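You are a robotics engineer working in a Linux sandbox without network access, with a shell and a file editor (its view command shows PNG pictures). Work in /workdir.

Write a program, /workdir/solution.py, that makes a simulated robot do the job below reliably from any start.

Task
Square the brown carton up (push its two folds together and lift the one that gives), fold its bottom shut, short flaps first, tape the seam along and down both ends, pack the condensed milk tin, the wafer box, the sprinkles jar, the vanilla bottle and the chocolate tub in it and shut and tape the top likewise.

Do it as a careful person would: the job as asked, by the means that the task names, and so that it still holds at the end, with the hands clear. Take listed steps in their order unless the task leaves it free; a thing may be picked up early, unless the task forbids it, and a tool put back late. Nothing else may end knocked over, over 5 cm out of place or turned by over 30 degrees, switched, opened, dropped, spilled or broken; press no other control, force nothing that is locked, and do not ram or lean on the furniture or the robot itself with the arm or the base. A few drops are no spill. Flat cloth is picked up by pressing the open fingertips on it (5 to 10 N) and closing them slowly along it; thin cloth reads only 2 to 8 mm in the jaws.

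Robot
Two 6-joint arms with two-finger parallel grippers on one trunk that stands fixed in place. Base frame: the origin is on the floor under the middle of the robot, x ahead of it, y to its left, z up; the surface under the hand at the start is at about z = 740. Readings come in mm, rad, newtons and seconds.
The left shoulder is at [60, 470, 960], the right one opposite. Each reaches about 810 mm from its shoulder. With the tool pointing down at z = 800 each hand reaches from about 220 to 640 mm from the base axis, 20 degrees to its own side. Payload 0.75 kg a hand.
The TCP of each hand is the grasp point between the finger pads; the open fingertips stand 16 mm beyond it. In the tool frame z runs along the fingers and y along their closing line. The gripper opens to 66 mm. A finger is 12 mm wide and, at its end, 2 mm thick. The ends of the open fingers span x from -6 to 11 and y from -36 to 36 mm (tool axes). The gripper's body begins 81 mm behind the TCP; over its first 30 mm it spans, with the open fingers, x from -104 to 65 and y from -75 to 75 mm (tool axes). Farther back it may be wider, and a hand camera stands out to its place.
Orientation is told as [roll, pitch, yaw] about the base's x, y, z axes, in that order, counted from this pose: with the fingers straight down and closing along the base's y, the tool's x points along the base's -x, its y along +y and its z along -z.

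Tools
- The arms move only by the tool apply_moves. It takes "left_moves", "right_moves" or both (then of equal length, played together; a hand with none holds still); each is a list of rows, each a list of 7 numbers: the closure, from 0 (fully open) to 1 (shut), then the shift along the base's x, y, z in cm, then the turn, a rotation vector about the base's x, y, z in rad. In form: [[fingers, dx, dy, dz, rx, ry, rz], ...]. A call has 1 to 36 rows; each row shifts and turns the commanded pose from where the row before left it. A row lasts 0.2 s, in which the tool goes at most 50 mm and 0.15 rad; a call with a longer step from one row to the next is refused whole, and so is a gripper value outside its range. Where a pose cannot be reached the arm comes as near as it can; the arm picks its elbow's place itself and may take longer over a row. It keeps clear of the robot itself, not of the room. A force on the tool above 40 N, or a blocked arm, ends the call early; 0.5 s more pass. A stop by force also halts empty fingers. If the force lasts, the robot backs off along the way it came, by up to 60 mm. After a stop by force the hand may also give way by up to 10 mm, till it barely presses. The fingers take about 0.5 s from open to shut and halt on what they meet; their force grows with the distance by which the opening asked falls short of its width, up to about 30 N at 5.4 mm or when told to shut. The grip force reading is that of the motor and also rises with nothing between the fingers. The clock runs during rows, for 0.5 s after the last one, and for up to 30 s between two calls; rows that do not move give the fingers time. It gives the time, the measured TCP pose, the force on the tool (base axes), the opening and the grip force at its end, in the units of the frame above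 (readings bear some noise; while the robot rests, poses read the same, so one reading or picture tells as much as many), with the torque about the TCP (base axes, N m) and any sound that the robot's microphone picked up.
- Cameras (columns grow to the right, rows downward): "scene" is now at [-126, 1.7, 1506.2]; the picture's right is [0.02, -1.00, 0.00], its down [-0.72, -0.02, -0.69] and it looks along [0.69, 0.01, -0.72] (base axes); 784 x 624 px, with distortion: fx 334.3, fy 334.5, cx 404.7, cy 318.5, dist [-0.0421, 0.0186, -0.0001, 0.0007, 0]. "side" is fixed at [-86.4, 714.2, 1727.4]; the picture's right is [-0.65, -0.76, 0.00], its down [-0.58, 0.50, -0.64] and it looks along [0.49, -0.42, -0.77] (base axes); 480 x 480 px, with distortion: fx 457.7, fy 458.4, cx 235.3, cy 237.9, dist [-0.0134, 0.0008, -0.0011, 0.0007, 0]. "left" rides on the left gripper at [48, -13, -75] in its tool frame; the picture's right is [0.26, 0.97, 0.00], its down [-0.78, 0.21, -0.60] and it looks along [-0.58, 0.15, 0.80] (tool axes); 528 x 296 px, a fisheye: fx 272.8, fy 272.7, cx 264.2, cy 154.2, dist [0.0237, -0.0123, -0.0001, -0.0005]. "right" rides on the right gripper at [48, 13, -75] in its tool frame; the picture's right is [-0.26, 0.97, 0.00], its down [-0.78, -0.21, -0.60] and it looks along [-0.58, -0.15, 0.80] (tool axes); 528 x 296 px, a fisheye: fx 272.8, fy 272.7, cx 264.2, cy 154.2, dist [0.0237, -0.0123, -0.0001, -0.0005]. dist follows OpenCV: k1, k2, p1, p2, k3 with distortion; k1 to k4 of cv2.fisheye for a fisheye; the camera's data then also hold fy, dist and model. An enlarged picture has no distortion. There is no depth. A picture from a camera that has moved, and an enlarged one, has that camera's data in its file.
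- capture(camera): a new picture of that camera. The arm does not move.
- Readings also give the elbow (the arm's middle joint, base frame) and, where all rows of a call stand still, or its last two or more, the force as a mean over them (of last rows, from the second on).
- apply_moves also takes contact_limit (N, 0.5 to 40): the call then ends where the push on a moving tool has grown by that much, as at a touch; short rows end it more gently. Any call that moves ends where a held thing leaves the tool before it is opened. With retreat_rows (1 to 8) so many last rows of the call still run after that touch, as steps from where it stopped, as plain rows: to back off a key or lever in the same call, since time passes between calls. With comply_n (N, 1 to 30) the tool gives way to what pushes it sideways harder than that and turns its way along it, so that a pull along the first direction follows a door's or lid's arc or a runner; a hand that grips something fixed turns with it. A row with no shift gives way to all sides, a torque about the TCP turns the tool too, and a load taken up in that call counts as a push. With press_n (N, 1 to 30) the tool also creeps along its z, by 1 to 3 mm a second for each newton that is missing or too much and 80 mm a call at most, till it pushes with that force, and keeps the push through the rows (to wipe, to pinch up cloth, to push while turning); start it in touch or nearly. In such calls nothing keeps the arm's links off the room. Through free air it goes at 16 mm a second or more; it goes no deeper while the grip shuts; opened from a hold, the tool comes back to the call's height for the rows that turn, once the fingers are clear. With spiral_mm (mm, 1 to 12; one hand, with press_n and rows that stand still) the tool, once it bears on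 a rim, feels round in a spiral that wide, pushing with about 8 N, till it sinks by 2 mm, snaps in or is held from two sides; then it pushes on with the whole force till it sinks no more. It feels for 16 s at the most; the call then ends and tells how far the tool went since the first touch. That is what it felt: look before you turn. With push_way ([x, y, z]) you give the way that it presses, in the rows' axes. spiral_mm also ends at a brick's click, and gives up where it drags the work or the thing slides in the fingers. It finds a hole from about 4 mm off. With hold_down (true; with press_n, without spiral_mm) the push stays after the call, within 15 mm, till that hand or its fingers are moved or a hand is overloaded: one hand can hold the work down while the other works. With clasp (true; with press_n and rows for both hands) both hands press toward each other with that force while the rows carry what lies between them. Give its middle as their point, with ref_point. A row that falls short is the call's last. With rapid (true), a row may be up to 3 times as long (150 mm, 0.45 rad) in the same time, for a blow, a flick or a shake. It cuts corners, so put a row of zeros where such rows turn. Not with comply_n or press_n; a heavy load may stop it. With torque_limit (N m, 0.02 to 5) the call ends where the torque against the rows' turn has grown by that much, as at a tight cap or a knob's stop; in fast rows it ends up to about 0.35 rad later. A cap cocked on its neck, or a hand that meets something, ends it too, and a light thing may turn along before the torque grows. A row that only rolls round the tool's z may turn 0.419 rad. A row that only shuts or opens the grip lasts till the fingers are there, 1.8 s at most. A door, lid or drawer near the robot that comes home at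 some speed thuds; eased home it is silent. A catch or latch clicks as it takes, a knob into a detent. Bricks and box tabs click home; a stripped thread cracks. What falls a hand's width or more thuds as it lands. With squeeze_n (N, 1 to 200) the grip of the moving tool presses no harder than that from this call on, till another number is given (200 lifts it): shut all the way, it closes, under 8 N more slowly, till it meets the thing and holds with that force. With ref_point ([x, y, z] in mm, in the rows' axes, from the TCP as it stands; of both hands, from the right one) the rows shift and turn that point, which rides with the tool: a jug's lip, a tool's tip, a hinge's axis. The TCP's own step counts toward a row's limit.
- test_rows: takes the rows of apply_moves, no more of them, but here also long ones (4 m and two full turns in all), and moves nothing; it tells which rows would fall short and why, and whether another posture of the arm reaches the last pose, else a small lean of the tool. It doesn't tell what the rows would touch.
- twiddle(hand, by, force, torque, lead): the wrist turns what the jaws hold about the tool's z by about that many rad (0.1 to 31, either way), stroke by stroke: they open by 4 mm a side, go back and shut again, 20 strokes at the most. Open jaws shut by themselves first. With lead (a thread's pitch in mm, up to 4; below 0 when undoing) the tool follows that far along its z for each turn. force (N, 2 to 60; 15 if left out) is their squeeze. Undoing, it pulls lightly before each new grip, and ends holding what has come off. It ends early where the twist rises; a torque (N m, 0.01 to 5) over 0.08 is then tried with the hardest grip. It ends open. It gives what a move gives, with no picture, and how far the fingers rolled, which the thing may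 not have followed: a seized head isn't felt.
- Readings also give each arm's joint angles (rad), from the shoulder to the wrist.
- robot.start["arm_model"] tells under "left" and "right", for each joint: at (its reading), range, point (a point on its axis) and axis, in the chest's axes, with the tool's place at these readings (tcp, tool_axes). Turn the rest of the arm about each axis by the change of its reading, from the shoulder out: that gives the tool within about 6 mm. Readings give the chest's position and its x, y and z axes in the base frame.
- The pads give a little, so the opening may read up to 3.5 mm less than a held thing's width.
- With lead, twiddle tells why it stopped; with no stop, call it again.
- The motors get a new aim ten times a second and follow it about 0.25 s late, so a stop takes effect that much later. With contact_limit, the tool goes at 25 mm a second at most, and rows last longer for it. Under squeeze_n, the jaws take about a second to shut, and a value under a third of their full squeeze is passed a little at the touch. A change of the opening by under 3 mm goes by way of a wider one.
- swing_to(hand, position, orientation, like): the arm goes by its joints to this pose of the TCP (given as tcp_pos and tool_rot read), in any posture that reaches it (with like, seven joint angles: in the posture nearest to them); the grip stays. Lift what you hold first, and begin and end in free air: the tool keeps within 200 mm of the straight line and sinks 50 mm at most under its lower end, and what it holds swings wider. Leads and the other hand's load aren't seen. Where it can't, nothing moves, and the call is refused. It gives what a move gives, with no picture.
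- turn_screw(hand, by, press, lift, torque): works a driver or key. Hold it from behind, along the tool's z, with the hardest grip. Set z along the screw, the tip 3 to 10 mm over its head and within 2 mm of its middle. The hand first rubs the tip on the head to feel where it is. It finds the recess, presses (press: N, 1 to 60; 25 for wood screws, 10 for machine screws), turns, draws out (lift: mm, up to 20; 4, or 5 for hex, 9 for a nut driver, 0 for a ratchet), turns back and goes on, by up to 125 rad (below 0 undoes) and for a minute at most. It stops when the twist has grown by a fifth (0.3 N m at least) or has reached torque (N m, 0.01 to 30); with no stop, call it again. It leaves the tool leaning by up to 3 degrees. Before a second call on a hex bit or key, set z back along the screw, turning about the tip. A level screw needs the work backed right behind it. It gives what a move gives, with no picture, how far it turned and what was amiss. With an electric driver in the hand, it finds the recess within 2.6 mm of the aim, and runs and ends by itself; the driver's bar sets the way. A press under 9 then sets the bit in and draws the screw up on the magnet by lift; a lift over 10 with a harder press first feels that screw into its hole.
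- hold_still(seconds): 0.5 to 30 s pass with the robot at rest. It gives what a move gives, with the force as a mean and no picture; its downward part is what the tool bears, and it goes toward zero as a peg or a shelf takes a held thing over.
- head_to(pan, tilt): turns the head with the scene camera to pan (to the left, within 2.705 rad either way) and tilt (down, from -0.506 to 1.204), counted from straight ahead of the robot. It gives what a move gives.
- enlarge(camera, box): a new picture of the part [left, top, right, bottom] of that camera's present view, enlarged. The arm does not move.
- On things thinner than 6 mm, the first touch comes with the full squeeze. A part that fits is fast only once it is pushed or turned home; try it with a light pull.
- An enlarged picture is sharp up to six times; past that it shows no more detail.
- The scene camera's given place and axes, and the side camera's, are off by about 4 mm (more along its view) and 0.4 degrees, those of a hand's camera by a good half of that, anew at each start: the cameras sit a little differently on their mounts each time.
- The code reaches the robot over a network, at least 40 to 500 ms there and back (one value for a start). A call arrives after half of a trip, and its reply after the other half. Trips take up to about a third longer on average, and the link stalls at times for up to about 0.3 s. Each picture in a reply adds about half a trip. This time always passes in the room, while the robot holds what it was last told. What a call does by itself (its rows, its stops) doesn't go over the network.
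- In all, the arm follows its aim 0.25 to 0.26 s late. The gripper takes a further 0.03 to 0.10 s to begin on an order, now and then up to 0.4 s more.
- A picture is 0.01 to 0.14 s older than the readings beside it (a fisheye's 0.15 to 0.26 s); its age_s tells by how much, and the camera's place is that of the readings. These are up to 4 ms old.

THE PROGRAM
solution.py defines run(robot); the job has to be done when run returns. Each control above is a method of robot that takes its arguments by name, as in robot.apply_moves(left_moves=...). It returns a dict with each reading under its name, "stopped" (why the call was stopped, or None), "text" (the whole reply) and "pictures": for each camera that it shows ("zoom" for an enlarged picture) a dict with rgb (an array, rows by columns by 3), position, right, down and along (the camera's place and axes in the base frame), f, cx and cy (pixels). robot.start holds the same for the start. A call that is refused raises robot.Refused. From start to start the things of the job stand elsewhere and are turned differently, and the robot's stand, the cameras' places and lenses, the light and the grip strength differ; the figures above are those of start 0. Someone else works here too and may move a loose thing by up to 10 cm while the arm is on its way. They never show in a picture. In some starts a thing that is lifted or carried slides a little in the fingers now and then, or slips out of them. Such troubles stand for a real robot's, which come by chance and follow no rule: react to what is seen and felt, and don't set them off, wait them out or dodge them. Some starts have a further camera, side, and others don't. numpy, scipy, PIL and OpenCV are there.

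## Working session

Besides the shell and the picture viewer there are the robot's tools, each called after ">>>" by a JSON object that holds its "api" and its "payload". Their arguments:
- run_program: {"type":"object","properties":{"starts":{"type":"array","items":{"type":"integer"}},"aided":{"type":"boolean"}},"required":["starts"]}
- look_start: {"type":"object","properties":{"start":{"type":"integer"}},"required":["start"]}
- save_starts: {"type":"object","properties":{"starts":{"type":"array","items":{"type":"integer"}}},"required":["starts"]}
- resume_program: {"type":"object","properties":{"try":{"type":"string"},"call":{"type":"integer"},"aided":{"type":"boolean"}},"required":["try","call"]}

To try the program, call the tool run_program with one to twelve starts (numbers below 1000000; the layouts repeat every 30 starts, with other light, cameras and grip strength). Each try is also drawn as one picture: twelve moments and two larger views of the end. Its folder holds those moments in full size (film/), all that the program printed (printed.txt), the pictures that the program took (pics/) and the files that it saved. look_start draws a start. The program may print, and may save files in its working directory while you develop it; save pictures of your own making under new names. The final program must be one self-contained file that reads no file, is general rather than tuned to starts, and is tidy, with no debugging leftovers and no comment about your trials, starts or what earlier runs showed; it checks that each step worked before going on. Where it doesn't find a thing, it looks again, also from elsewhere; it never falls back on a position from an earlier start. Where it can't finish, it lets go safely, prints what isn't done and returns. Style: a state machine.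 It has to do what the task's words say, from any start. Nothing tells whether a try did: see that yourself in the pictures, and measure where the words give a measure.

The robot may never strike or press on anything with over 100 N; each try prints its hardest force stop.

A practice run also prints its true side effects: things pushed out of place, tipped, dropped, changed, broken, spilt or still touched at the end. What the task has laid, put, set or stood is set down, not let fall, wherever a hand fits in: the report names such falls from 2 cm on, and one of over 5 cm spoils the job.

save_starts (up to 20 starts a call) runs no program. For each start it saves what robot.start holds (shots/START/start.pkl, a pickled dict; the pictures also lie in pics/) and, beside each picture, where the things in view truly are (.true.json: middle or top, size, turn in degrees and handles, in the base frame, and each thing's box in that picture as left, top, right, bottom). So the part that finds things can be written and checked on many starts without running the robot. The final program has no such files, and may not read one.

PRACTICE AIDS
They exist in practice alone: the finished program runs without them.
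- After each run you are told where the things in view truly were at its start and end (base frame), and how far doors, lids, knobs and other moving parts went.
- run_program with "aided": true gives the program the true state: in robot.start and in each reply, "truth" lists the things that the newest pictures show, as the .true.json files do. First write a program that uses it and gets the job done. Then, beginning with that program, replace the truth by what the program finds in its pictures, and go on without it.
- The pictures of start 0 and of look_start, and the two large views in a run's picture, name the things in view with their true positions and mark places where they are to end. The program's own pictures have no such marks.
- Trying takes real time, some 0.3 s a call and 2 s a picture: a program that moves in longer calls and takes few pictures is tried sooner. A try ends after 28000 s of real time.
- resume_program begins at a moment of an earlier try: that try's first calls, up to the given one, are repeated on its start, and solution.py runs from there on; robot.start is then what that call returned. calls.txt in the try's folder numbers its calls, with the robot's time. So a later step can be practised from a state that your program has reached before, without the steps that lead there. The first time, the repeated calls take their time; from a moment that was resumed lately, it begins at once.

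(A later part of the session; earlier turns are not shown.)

```bash
cd /workdir; dev/last 4 390
```

```text
/workdir/runs/022_start0
[227.7 -110.3 998.8] [-10. -0.3 0.3 -0. -7. -7.2 0.4 -7.2 7. ]
go left 18 [69. 5. 105. -78. 17. -15.]
pinch t74 l:e[-0.7 -3. -4.2] F[-1. 5.8 -0.7] o3 r:e[0.8 -0.1 2. ] F[0.2 -1.7 1.3] o3 Bbf=-47.5 bw=178.0 rbf=-5.3 C[475, -154, 950] y-179 t32
th30 t76 l:e[-2.2 -3. 0.4] F[-1.1 6.3 0.1] o2 r:e[-1. 1.8 1.7] F[1. 3. 0.1] o3 Bbf=-39.4 bw=153.4 rbf=-8.5 C[453, -100, 899] y-179 t43
th60 t79 l:e[1.1 -2.2 2. ] F[-2.6 6.3 0.3] o2 r:e[-1.3 1.7 1. ] F[-0.1 2.5 -1. ] o2 Bbf=-38.2 bw=121.6 rbf=-2.5 C[395, -58, 859] y179 t44
th90 t81 l:e[3. -1.5 1.6] F[-3.2 7.1 -0.2] o2 r:e[-2. 2.3 1. ] F[-0.9 3.1 -0.8] o2 Bbf=-38.8 bw=91.8 rbf=-1.9 C[319, -43, 847] y179 t43
th120 t84 l:e[20.1 1.7 -3.7] F[10.4 -9.5 -0.5] o4 r:e[-0.5 4.1 1.1] F[2.9 5.2 -0.8] o3 Bbf=-38.5 bw=74.8 rtf=1.6 C[277, -44, 855] y-178 t45
th105 t86 l:e[3.9 -3.1 -0.6] F[5.9 -11.1 2.7] o2 Bbf=-38.6 bw=76.2 rbf=-1.5 rtf=1.5 C[284, -46, 851] y-180 t43
th90 t88 l:e[1.6 -0.2 0.5] F[5.5 -10.6 0.9] o2 Bbf=-38.1 bw=89.6 rbf=-1.5 rtf=1.5 C[318, -40, 847] y179 t44
opened t91 l:e[2.3 -0.9 -0. ] F[1.9 -3.9 2.1] o66 Bbf=-38.3 bw=108.6 rbf=-1.7 rtf=1.4 C[368, -50, 849] y180 t43
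th75 t93 l:e[0.2 0. 0.5] F[4.1 -9.5 1. ] o66 Bbf=-38.3 bw=111.8 rbf=-1.5 rtf=1.4 C[376, -53, 851] y180 t43
th60 t94 l:e[1.1 -0.6 0.2] F[4.2 -9.9 0.5] o66 Bbf=-38.3 bw=111.8 rbf=-1.5 rtf=1.4 C[376, -53, 851] y180 t43
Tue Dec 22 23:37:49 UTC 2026
```

View /workdir/v/a.jpg

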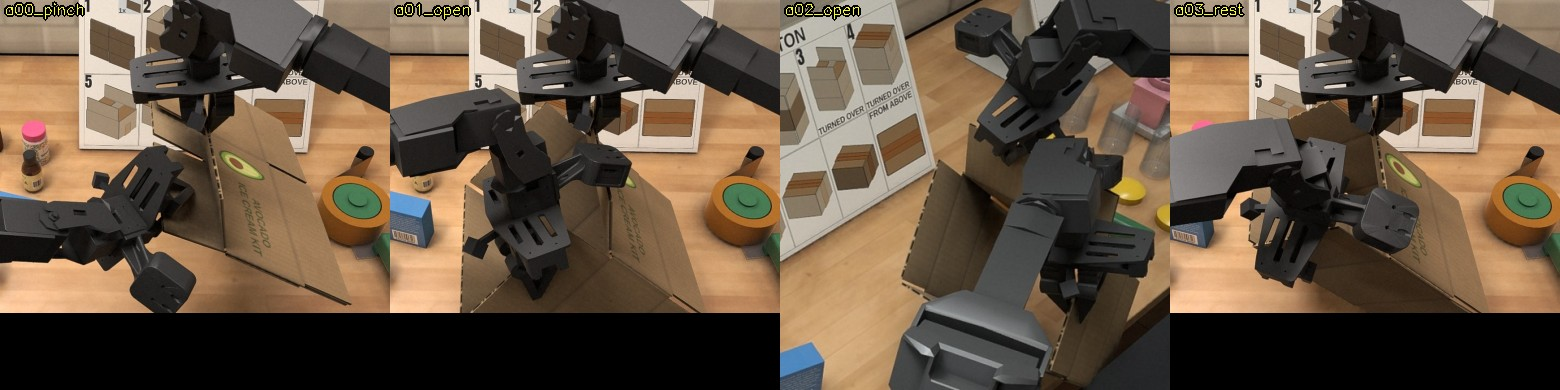

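```bash
cd /workdir; ls dev; wc -l dev/*.py; cat dev/mk; cat dev/last; cat dev/kin.py dev/arm.py
```

```text
arm.py
c1.pkl
c1.py
c2.pkl
c2.py
dbg.py
e1.py
e2.py
e3.py
e4.py
e5.py
e6.py
e7.py
e8.py
e9.py
f1.py
f2.py
f3.py
kin.py
last
lib.py
m.py
mk
mont.py
mot.py
plot.py
rect.py
reg.py
top.py
   36 dev/arm.py
   20 dev/c1.py
   52 dev/c2.py
   94 dev/dbg.py
   50 dev/e1.py
   44 dev/e2.py
   28 dev/e3.py
   17 dev/e4.py
   19 dev/e5.py
   11 dev/e6.py
   13 dev/e7.py
   28 dev/e8.py
   14 dev/e9.py
   18 dev/f1.py
   30 dev/f2.py
   12 dev/f3.py
   71 dev/kin.py
   13 dev/lib.py
   20 dev/m.py
   10 dev/mont.py
  247 dev/mot.py
   20 dev/plot.py
   22 dev/rect.py
   85 dev/reg.py
   17 dev/top.py
  991 total
#!/usr/bin/env python3
# mk exp.py [run mark]: build solution.py; with a mark, embed the arm state and tell the resume call
import sys,glob,json
d='/workdir/dev/';s=''.join(open(d+f).read() for f in['kin.py','arm.py','mot.py','dbg.py',sys.argv[1]])
if len(sys.argv)>2:
    r=glob.glob(f'/workdir/runs/{int(sys.argv[2]):03d}_*')[0];m=json.load(open(f'{r}/mark_{sys.argv[3]}.json'))
    s+=f'\nRESUME={m!r}\n'
    L=[l.split() for l in open(r+'/calls.txt')]
    print(r,min(L,key=lambda l:abs(float(l[1])-m['clock'])),m['clock'])
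open('/workdir/solution.py','w').write(s)
#!/bin/bash
# print + montage of last run
python3 -c "from PIL import Image;Image.new(\"RGB\",(8,8)).save(\"/workdir/v/a.jpg\")"; d=$(ls -d /workdir/runs/* | tail -1); echo $d; grep -v '^ *$' $d/printed.txt | cut -c1-260 | sed 's/\[ */[/g; s/  */ /g'
ls $d/a*.jpg >/dev/null 2>&1 && /workdir/dev/m.py ${1:-4} ${2:-390} $d/a*.jpg; date
import numpy as np
import cv2
from scipy.spatial.transform import Rotation as Rot

TOOL_DOWN = np.diag([-1.0, 1.0, -1.0])


def unit(v):
    v = np.asarray(v, float)
    return v / np.linalg.norm(v)


def turn(axis, angle):
    return cv2.Rodrigues(unit(axis) * angle)[0]


def rpy_to_axes(rpy):
    return Rot.from_euler('xyz', rpy).as_matrix() @ TOOL_DOWN


def axes_to_rpy(R):
    return Rot.from_matrix(R @ TOOL_DOWN).as_euler('xyz')


def tool_axes(z, x):
    z = unit(z)
    x = unit(np.asarray(x, float) - z * np.dot(x, z))
    return np.column_stack([x, np.cross(z, x), z])


class Cam:
    def __init__(self, pic):
        self.rgb = pic.get('rgb')
        self.pos = np.array(pic['position'], float)
        u, _, vt = np.linalg.svd(np.column_stack([pic['right'], pic['down'], pic['along']]))
        self.R = u @ vt
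        self.f = np.array([pic['f'], pic.get('fy', pic['f'])], float)
        self.c = np.array([pic['cx'], pic['cy']], float)
        self.dist = np.array(pic['dist'], float) if pic.get('dist') is not None else None
        self.fisheye = pic.get('model') == 'fisheye'

    def project(self, P):
        q = (np.asarray(P, float) - self.pos) @ self.R
        if self.fisheye:
            r = np.hypot(q[..., 0], q[..., 1]) + 1e-9
            t = np.arctan2(r, q[..., 2])
            k = self.dist
            td = t * (1 + k[0] * t**2 + k[1] * t**4 + k[2] * t**6 + k[3] * t**8)
            return q[..., :2] * (td / r)[..., None] * self.f + self.c
        x, y = q[..., 0] / q[..., 2], q[..., 1] / q[..., 2]
        if self.dist is not None:
            k1, k2, p1, p2, k3 = self.dist
            r2 = x * x + y * y
            s = 1 + k1 * r2 + k2 * r2**2 + k3 * r2**3
            x, y = x * s + 2 * p1 * x * y + p2 * (r2 + 2 * x * x), y * s + p1 * (r2 + 2 * y * y) + 2 * p2 * x * y
        return np.stack([x, y], -1) * self.f + self.c

    def rays(self, uv):
        uv = np.asarray(uv, float)
        n = ((uv - self.c) / self.f).reshape(-1, 1, 2)
        if self.fisheye:
            n = cv2.fisheye.undistortPoints(n, np.eye(3), self.dist)
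        elif self.dist is not None:
            n = cv2.undistortPoints(n, np.eye(3), self.dist)
        n = n.reshape(uv.shape)
        d = np.concatenate([n, np.ones(uv.shape[:-1] + (1,))], -1) @ self.R.T
        return d / np.linalg.norm(d, axis=-1, keepdims=True)

    def on_level(self, uv, z):
        d = self.rays(uv)
        return self.pos + d * ((z - self.pos[2]) / d[..., 2])[..., None]


SHOULDER = {'left': np.array([60.0, 470.0, 960.0]), 'right': np.array([60.0, -470.0, 960.0])}
UPPER, FORE, HAND, CRANK = np.hypot(300, 60), 300.0, 200.0, np.arctan2(60, 300)
LOW = np.array([-3.054, -1.815, 0.035, -3.054, -1.832, -3.054])
HIGH = np.array([3.054, 1.221, 3.106, 3.054, 2.199, 3.054])
MIRROR = {'left': np.array([-1, 1, 1, -1, 1, -1.0]), 'right': np.ones(6)}
X, Y, Z = np.eye(3)


def forward(side, q):
    q = np.asarray(q) * MIRROR[side]
    R = turn(Z, q[0]) @ turn(Y, q[1])
    elbow = SHOULDER[side] + R @ [60, 0, 300]
    R = R @ turn(Y, q[2])
    wrist = elbow + R @ [0, 0, FORE]
    R = R @ turn(Z, q[3]) @ turn(Y, q[4]) @ turn(Z, q[5])
    return wrist + R @ [0, 0, HAND], R, wrist, elbow


def postures(side, p, R):
    """Both elbow-up joint solutions of a tool pose; none where the wrist is out of reach."""
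    w = p - HAND * R[:, 2] - SHOULDER[side]
    d = np.linalg.norm(w)
    if d > UPPER + FORE - 1:
        return []
    bend = np.arccos((d * d - UPPER**2 - FORE**2) / (2 * UPPER * FORE))
    lean = np.arctan2(np.hypot(w[0], w[1]), w[2]) - np.arctan2(FORE * np.sin(bend), UPPER + FORE * np.cos(bend))
    q0, q1, q2 = np.arctan2(w[1], w[0]), lean - CRANK, bend + CRANK
    M = (turn(Z, q0) @ turn(Y, q1 + q2)).T @ R
    out = []
    for s in (1, -1):
        q4 = s * np.arccos(np.clip(M[2, 2], -1, 1))
        q3, q5 = np.arctan2(s * M[1, 2], s * M[0, 2]), np.arctan2(s * M[2, 1], -s * M[2, 0])
        out.append(np.array([q0, q1, q2, q3, q4, q5]) * MIRROR[side])
    return out
```

```bash
cd /workdir; cat dev/mot.py dev/dbg.py dev/e8.py dev/e9.py
```

```text
SIDES = ('left', 'right')
GIVE = np.array([0.0, 3.0, 1.7, 10.0, 6.0, 14.0]) * 1e-3
DRAG = np.array([3.0, 7.5, 7.0, 4.0, 5.0, 4.5]) * 1e-3
DRAG_BY_LOAD = np.array([0.0, 1.75, 0.7, 0.0, 0.0, 0.0]) * 1e-3


class Trouble(Exception):
    """A step cannot be done as planned."""


def rotvec(R):
    return Rot.from_matrix(R).as_rotvec()


def blend(a, b, t):
    return a[0] + (b[0] - a[0]) * t, Rot.from_rotvec(rotvec(b[1] @ a[1].T) * t).as_matrix() @ a[1]


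def count(a, b, shift, angle):
    """Into how many steps the way from pose a to pose b must be cut."""
    return int(max(np.linalg.norm(b[0] - a[0]) / shift, np.linalg.norm(rotvec(b[1] @ a[1].T)) / angle)) + 1


def margin(q):
    return min((q - LOW).min(), (HIGH - q).min(), q[2] - CRANK - 0.1)


def posture(side, p, R, near=None):
    fits = [q for q in postures(side, np.asarray(p, float), R) if margin(q) > 0]
    if not fits:
        return None
    return fits[0] if near is None else min(fits, key=lambda q: np.abs(q - near).sum())


def joint_lines(side, q):
    m = MIRROR[side]
    p, R, wrist, elbow = forward(side, q)
    pitch = turn(Z, q[0] * m[0]) @ Y
    fore = unit(wrist - elbow)
    axes = np.array([Z, pitch, pitch, fore, turn(fore, q[3] * m[3]) @ pitch, R[:, 2]]) * m[:, None]
    return axes, np.array([SHOULDER[side], SHOULDER[side], elbow, wrist, wrist, wrist]), p, R


def torques(side, q, loads=()):
    """Joint torques (N m) from the arm's weight and from loads (tool point, force)."""
    axes, points, p, R = joint_lines(side, q)
    shoulder, elbow, wrist = points[1:4]
    weights = [(wrist + R @ [-10, 0, 90], -8.8 * Z), ((wrist + elbow) / 2, -8.8 * Z), (0.3 * shoulder + 0.7 * elbow, -7.8 * Z)]
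    tau = np.zeros(6)
    for (at, f), n in zip(weights + [(p + R @ a, f) for a, f in loads], [6, 3, 2] + [6] * len(loads)):
        tau[:n] += (np.cross(at - points[:n], f) * axes[:n]).sum(1) / 1000
    return tau


class Solid:
    """A box, rounded about its third axis by a radius."""

    def __init__(self, centre, half, axes=None, radius=0.0):
        self.centre, self.half = np.array(centre, float), np.array(half, float)
        self.axes, self.radius = np.eye(3) if axes is None else axes, radius

    def distance(self, P):
        d = np.abs((P - self.centre) @ self.axes) - self.half
        flat = np.linalg.norm(np.maximum(d[..., :2], 0), axis=-1) + np.minimum(d[..., :2].max(-1), 0) - self.radius
        return np.hypot(np.maximum(flat, 0), np.maximum(d[..., 2], 0)) + np.minimum(np.maximum(flat, d[..., 2]), 0)


ROBOT = [Solid([-115, 0, 640], [300, 700, 200])] + [Solid(SHOULDER[s] - 40 * Z, [0, 0, 90], radius=85) for s in SIDES]
BODY = np.array([[x, y, -88, 21] for x in (-16, 15) for y in (-58, -20, 20, 58)]
                + [[-90, 0, -116, 30], [-52, 0, -112, 20], [0, 0, -135, 38], [0, 0, -190, 35]], float)


def balls(side, q, opening=66.0, fingers=True):
    """Centres and radii of balls that cover the hand and the forearm."""
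    p, R, wrist, elbow = forward(side, q)
    local = [BODY, [[55, 14 if side == 'right' else -14, -84, 14]]]
    if fingers:
        local += [[[x, s * (opening / 2 + y), z, r] for s in (-1, 1)
                   for x, y, z, r in ((-11, 15, -48, 14), (16, 15, -48, 14), (-4, 10, -22, 10), (11, 10, -22, 10), (4, 4, -2, 8))]]
    local = np.vstack(local)
    fore = wrist + np.linspace(0.15, 1, 7)[:, None] * (elbow - wrist)
    return np.vstack([p + local[:, :3] @ R.T, fore]), np.r_[local[:, 3], [35] * 7]


def clearance(side, q, solids, **hand):
    P, r = balls(side, q, **hand)
    return min((s.distance(P) - r).min() for s in solids)


def trace(side, poses, q):
    """The joint angles along a stroke that begins in posture q; None if the arm cannot follow it."""
    out = [q]
    for a, b in zip(poses, poses[1:]):
        n = count(a, b, 40, 0.25)
        for k in range(1, n + 1):
            q = posture(side, *blend(a, b, k / n), out[-1])
            if q is None or np.abs(q - out[-1]).max() > 1.0:
                return None
            out.append(q)
    return out


def ease(side, poses, solids=(), start=None, **hand):
    """The room in mm (a radian of joint travel counts as 100) that the best posture leaves along a stroke, and that posture."""
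    best = -np.inf, None
    for q in postures(side, *poses[0][:2]) if start is None else [start]:
        path = trace(side, poses, q) if margin(q) > 0 else None
        if path:
            room = min(min(100 * margin(k), 100 * (abs(k[4]) - 0.12), clearance(side, k, ROBOT + list(solids), **hand)) for k in path)
            room = min(room, 40) + 0.01 * room - 10 * (q[4] < 0)
            if room > best[0]:
                best = room, q
    return best


class Arm:
    """What is known of one arm: its calibration, its goal and the command that leads there."""

    def __init__(self, side):
        self.side = side
        self.offset = np.zeros(6)
        self.trim = np.zeros(6)
        self.way = np.zeros(6)
        self.loads = []
        self.grip = 0.0
        self.q = self.command = None

    def steer(self, q):
        """The pose to command so that the soft joints come to stand at the true angles q."""
        self.way = np.clip(self.way + (q - self.q) / 0.004, -1, 1)
        tau = torques(self.side, q, self.loads)
        lag = GIVE * tau - self.way * (DRAG + DRAG_BY_LOAD * np.abs(tau))
        self.q = q
        return forward(self.side, q - self.offset - lag + self.trim)[:2]


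class Arms:
    """Both arms, moved through true tool poses."""

    def __init__(self, robot):
        self.robot = robot
        self.last = robot.start
        self.arm = {s: Arm(s) for s in SIDES}

    def reading(self, side):
        return np.array(self.last[side + '_tcp_pos'], float), rpy_to_axes(self.last[side + '_tool_rot'])

    def joints(self, side):
        return np.delete(self.last[side + '_joint angles'], 2) + self.arm[side].offset

    def pose(self, side):
        return forward(side, self.joints(side))[:2]

    def goal(self, side):
        return forward(side, self.arm[side].q)[:2]

    def force(self, side):
        return np.array(self.last[side + '_contact_force'], float)

    def opening(self, side):
        return self.last[side + '_opening']

    def adopt(self, side):
        arm = self.arm[side]
        arm.command, arm.q, arm.trim = self.reading(side), self.joints(side), np.zeros(6)

    def swing(self, side, q):
        """Go to the joint angles q by an absolute command, which the relative rows then count from."""
        arm = self.arm[side]
        arm.trim = np.zeros(6)
        command = arm.steer(q)
        self.last = self.robot.swing_to(hand=side, position=command[0].tolist(), orientation=axes_to_rpy(command[1]).tolist(),
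                                        like=np.insert(q - arm.offset, 2, 0).tolist())
        arm.command = command

    def play(self, frames, rest=0, **options):
        """Run through frames, each a dict of (joint angles, closure) by side. False if stopped early."""
        sides = list(frames[0])
        steps = [{s: (*self.arm[s].command, self.arm[s].grip) for s in sides}]
        for frame in frames:
            old, new = steps[-1], {s: (*self.arm[s].steer(q), grip) for s, (q, grip) in frame.items()}
            n = max(count(old[s], new[s], 49, 0.148) for s in sides)
            steps += [{s: (*blend(old[s], new[s], (k + 1) / n), new[s][2]) for s in sides} for k in range(n)]
        steps += [steps[-1]] * rest
        for first in range(0, len(steps) - 1, 36):
            part = steps[first:first + 37]
            rows = {s + '_moves': [[float(b[s][2]), *((b[s][0] - a[s][0]) / 10).tolist(), *rotvec(b[s][1] @ a[s][1].T).tolist()]
                                   for a, b in zip(part, part[1:])] for s in sides}
            self.last = self.robot.apply_moves(**rows, **options)
            for s in sides:
                self.arm[s].command, self.arm[s].grip = part[-1][s][:2], part[-1][s][2]
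            why = self.last['stopped'] or next((l for l in self.last['text'].split('\n') if 'out of reach' in l), None)
            if why:
                print('STOP', why[:200])
                for s in SIDES if 'the measured one' in why else sides:
                    self.adopt(s)
                return False
        return True

    def travel(self, left=None, right=None, speed=240.0, grips=None):
        """Go through lists of joint angles, straight in joint space."""
        paths = {s: w if isinstance(w, list) else [w] for s, w in zip(SIDES, (left, right)) if w is not None}
        tracks = {}
        for s, path in paths.items():
            self.arm[s].trim = np.zeros(6)
            tracks[s] = []
            for a, b in zip([self.arm[s].q] + path, path):
                n = max(count(forward(s, a), forward(s, b), 0.18 * speed, 0.13), int(np.abs(b - a).max() / 0.2) + 1)
                tracks[s] += list(np.linspace(a, b, n + 1)[1:])
        frames = [{s: (t[min(k, len(t) - 1)], (grips or {}).get(s, self.arm[s].grip)) for s, t in tracks.items()}
                  for k in range(max(map(len, tracks.values())))]
        if not self.play(frames):
            raise Trouble('an arm was stopped on its way')
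        for s in paths:
            if np.abs(self.joints(s) - self.arm[s].q).max() > 0.5:
                print('POSTURE', s, np.degrees(self.joints(s)))
                self.swing(s, self.arm[s].q)

    def move(self, left=None, right=None, speed=150.0, spin=0.6, rest=0, **options):
        """Go straight through way points (position, axes[, closure]) of one hand or, in step, of both."""
        paths = {s: w if isinstance(w, list) else [w] for s, w in zip(SIDES, (left, right)) if w is not None}
        frames = [{s: (self.arm[s].q, self.arm[s].grip) for s in paths}]
        for i in range(max(map(len, paths.values()))):
            legs = {}
            for s, path in paths.items():
                a, w = forward(s, frames[-1][s][0]), path[min(i, len(path) - 1)]
                b = a[0] if w[0] is None else np.asarray(w[0], float), a[1] if w[1] is None else w[1]
                legs[s] = a, b, w[2] if len(w) > 2 else frames[-1][s][1]
            n = max(count(a, b, 0.2 * speed, 0.2 * spin) for a, b, _ in legs.values())
            for k in range(1, n + 1):
                frames.append({s: (posture(s, *blend(a, b, k / n), frames[-1][s][0]), grip) for s, (a, b, grip) in legs.items()})
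                for s in paths:
                    if frames[-1][s][0] is None:
                        raise Trouble(f'the {s} hand cannot reach {np.round(legs[s][1][0])}')
        return self.play(frames[1:], rest, **options)

    def settle(self, *sides, within=1.5, tries=3):
        """Trim the commands until free hands stand at their goals."""
        for _ in range(tries):
            off = [s for s in sides if np.linalg.norm(self.pose(s)[0] - self.goal(s)[0]) > within]
            if not off:
                return
            for s in off:
                self.arm[s].trim += np.clip(0.85 * (self.arm[s].q - self.joints(s)), -0.03, 0.03)
            self.move(**{s: (None, None) for s in off}, rest=1)


import json,pickle,time
from PIL import Image
np.set_printoptions(precision=1,suppress=True,linewidth=200)
OFF0={'left':np.radians([1.05,-0.1,0.09,-2.21,-2.22,-0.23]),'right':np.radians([0.72,0.24,-0.35,-2.54,-1.2,0.09])}
rad=np.radians
TR={};SHOW=[1]
def truth(A):
    T={t['name'].replace('brown carton ',''):t for t in A.last.get('truth',[])}
    TR.update(T)
    return T
def st(A,tag='',sides=SIDES):
    T=truth(A)
    s=' '.join(''.join(w[0] for w in n.split()).replace('bb','Bb').replace('bt','Bt')+'=%.1f'%t['now'] for n,t in sorted(T.items()) if 'now' in t and ('flap' in n and abs(t['now'])>1 or n=='back wall'))
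    c=T.get('brown carton');g=T.get('green tape gun')
    if c and SHOW[0]: s+=f" C{[int(v) for v in c['centre']]} y{c['yaw']:.0f} t{c['tilt']}"
    if g and g['centre'][2]>770: s+=f" G{[int(v) for v in g['centre']]} y{g['yaw']:.0f} t{g['tilt']}"
    snd=[l for l in A.last['text'].split('\n') if 'sound' in l or 'heard' in l]
    print(tag,'t%.0f'%A.last['clock'],*[f"{x[0]}:e{A.pose(x)[0]-A.goal(x)[0]} F{A.force(x)} o{A.opening(x):.0f}" for x in sides],s,*snd)
NS=[0]
def snap(A,tag,at=(440,-90,830),size=280,cams=('scene',)):
    for cam in cams:
        if cam in SIDES:
            r=A.robot.enlarge(camera=cam,box=[124,0,404,250])
        else:
            c=CAM0.get(cam) or CAM0.setdefault(cam,Cam(A.robot.capture(camera=cam)['pictures'][cam]))
            u=c.project(np.array(at,float));h=size*c.f[0]/np.linalg.norm(c.pos-at);H,W=c.rgb.shape[:2]
            r=A.robot.enlarge(camera=cam,box=[int(max(0,u[0]-h)),int(max(0,u[1]-h*.8)),int(min(W,u[0]+h)),int(min(H,u[1]+h*.8))])
        Image.fromarray(r['pictures']['zoom']['rgb']).save(f'a{NS[0]:02d}_{tag}.jpg',quality=92);NS[0]+=1
CAM0={};RESUME=None
def mark(A,name,**extra):
    d={s:[a.q,a.way,a.trim,*a.command,a.grip,a.loads] for s,a in A.arm.items()};d['clock']=A.last['clock'];d['name']=name;d.update(extra)
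    json.dump(d,open(f'mark_{name}.json','w'),default=lambda a:a.tolist())
def begin(robot):
    A=Arms(robot)
    for s in SIDES:
        A.arm[s].offset=OFF0[s];A.adopt(s)
        A.arm[s].grip=1.0 if robot.start[s+'_grasp_force']>5 else 1-A.opening(s)/66
    if RESUME: 
        for s in SIDES:
            a=A.arm[s];d=RESUME[s];a.q,a.way,a.trim=map(np.array,d[:3]);a.command=np.array(d[3]),np.array(d[4]);a.grip=d[5];a.loads=[(np.array(u),np.array(v)) for u,v in d[6]]
    else:
        for s in SIDES: A.swing(s,A.joints(s))
    for c in('scene','side'):
        if c in robot.start.get('pictures',{}): CAM0[c]=Cam(robot.start['pictures'][c])
    return A
def tip(p,R,*g): return (np.array(p,float)-R@[4,0,16],R,*g)
def frame(A):
    truth(A);c=TR['brown carton'];a=rad(c['yaw']);U=np.array([np.cos(a),np.sin(a),0])
    return np.array([*c['centre'][:2],740.]),U,np.cross(Z,U)
def lean(d,t): return unit(d)*np.sin(rad(t))-Z*np.cos(rad(t))
LOG=[]
_play=Arms.play
def _lp(A,*a,**k):
    r=_play(A,*a,**k)
    if r: LOG.extend((s,A.arm[s].command,np.delete(A.last[s+'_joint angles'],2),A.force(s),A.last[s+'_moment'],A.arm[s].way.copy(),A.arm[s].q-A.arm[s].offset) for s in a[0][0])
    return r
Arms.play=_lp
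def run(robot):
    try: exp(begin(robot))
    except Exception:
        import traceback;print(traceback.format_exc()[-300:])
    pickle.dump(LOG,open('log.pkl','wb'));print(' '*2500)
def at(p,R,off,*g): return (np.array(p,float)-R@np.array(off,float),R,*g)
def low(p,R,g=0):
    s=-np.sign(R[2,1]);return at(p,R,[4,s*(33*(1-g)+.7),16],g)
GRIP=np.array([-195.5,39.5,0]);HOLD=turn(Y,rad(-37))@TOOL_DOWN
def gun_frame(A):
    truth(A);g=TR['green tape gun'];R=turn(Z,rad(g['yaw']))
    return np.array(g['centre'])-R@[-141.5,50.5,0],R
def gunpose(roller,Rg,*g):
    return (np.array(roller,float)+Rg@GRIP,Rg@HOLD,*g)
def use(T,psi):
    x=-Z*np.cos(rad(psi))-T*np.sin(rad(psi));z=np.cross(Z,T)
    return np.column_stack([x,np.cross(z,x),z])
def gst(A,tag,sides=('right',)):
    g=truth(A).get('green tape gun');p,R=A.pose('right')
    if g:
        Rg=R@HOLD.T
        tag+=f" c{Rg.T@(g['centre']-p)+GRIP-[-141.5,50.5,0]} h{Rg.T@(g['handles'][0]-p)+GRIP-[-235,34,0]} foot{g['foot_top_z'][0]:.0f} M{A.last['right_moment']}"
    st(A,tag,sides)
def go(A,side,poses,**k):
    r,q=ease(side,poses,**k);print('go',side,round(r),None if q is None else np.degrees(q).round())
    A.travel(**{side:q})
def gap(ql,qr,ol=66,orr=66):
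    a,ra=balls('left',ql,ol);b,rb=balls('right',qr,orr)
    return (np.linalg.norm(a[:,None]-b,axis=-1)-ra[:,None]-rb).min()
def backframe(A):
    truth(A);b=TR['back wall'];V=-unit(b['axis']);d=np.array(b['pivot'])-b['centre'];U=turn(V,rad(-1))@unit(d-V*(d@V))
    return np.array(b['pivot'])-55.5*V,np.column_stack([U,V,np.cross(U,V)])
def lgrip(F,W,th,r,sg,*g,s=85,b=22,t=20):
    U,V,N=W.T;th,b,t=rad([th,b,t]);w=-U*np.cos(th)-N*np.sin(th);o=-N*np.cos(th)+U*np.sin(th);e=-V*np.cos(b)+o*np.sin(b)
    return tip(F+s*w+1.75*o-r*V,tool_axes(-e*np.cos(t)+w*np.sin(t),sg*w),*g)
def exp(A):
    O,U,V=frame(A)
    P=lambda u,v,z:O+u*U+v*V+z*Z
    d=unit((P(-50,0,0)-SHOULDER['left'])*[1,1,0]);RL=tool_axes(lean(d,28),-d)
    E=lambda a:-V*np.cos(rad(a))+Z*np.sin(rad(a))
    def RR(a,t=15): return tool_axes(-E(a)*np.cos(rad(t))-U*np.sin(rad(t)),U)
    G=lambda a,u,r,*g:tip(P(u,-55.5,8)+r*E(a),RR(a),*g)
    go(A,'right',[low(P(80,-142,z),RR(33)) for z in(120,6)]+[G(50,75,33),G(95,75,33)]);go(A,'left',[tip(P(-50,0,z),RL) for z in(130,0)])
    R=RR(33)
    A.move(right=low(P(80,-142,25),R),left=tip(P(-50,0,25),RL,0))
    A.move(right=low(P(80,-142,5.5),R),left=tip(P(-50,0,8),RL),speed=30)
    A.arm['left'].loads=[(np.array([4,0,16.]),14*Z)];A.move(left=(None,None),right=low(P(80,-134,5.5),R),rest=1)
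    A.settle('right',within=.7);st(A,'press')
    A.move(right=[low(P(79,-124,5.5),R),low(P(75,-100,6.5),R)],speed=30);st(A,f'in',['right'])
    A.move(right=[(*blend(A.goal('right'),G(50,75,30),t),t) for t in np.linspace(.1,1,10)],rest=2);st(A,'pinch',['right'])
    A.move(right=[G(a,75,30) for a in(60,70)]);st(A,'bend',['right'])
    A.move(right=[G(45,75,30),G(45,75,30,.6),G(45,75,30,.6),G(45,110,18),G(45,110,18,1)],rest=2);st(A,'deep',['right'])
    A.move(right=[G(a,110,18) for a in(60,80,100)]);st(A,'bend',['right'])
    A.arm['left'].loads=[]
    A.move(right=G(75,110,18),left=tip(P(-50,0,150),RL));st(A,'relax',['right'])
    go(A,'left',[(np.array([330,250,1050.]),TOOL_DOWN)])
    O,U,V=frame(A);p,R=A.goal('right');C=np.column_stack([U,V,Z])
    hold=C.T@(p-P(250,-55.5,8.7)),C.T@R
    W=turn(X,rad(-40))@np.column_stack([-X,-Z,-Y]);F=np.array([250,-90,1000.])
    A.move(right=[(p+130*Z,R),(F+W@hold[0],W@hold[1])]);st(A,'air',['right'])
    print(W.T@(TR['right bottom flap']['centre']-F),W.T@(TR['back wall']['centre']-F),np.degrees(A.joints('right')))
    snap(A,'air',(420,-100,970),250,('scene','side'))
    mark(A,'air')
def exp(A):
    A.move(right=(None,None));F,W=backframe(A);print(F,W.ravel()*10)
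    L=lambda th,r,*g,**k:lgrip(F,W,th,r,1,*g,s=90,t=35,**k)
    go(A,'left',[L(4,110),L(4,30)]+[L(th,30,b=0) for th in(30,60,90,120)])
    A.move(left=[L(4,110,.35),L(4,30,.35),L(4,30,1)],speed=80,rest=2);st(A,'pinch')
    snap(A,'pinch',(400,-100,970),250,('scene',))
    last=4
    for th in(30,60,90,120):
        A.move(left=[L(t,30,b=max(0,22-t/3)) for t in np.linspace(last,th,5)]);st(A,f'th{th}');last=th
    snap(A,'open',(400,-100,970),250,('scene','side'));mark(A,'open')
    for th in(105,90,75,60):
        A.move(left=[L(t,30,b=0) for t in np.linspace(last,th,3)]);st(A,f'th{th}',['left']);last=th
        if th==90:A.move(left=(None,None,0),rest=3);st(A,'opened',['left'])
    snap(A,'rest',(400,-100,970),250,('scene',))
```

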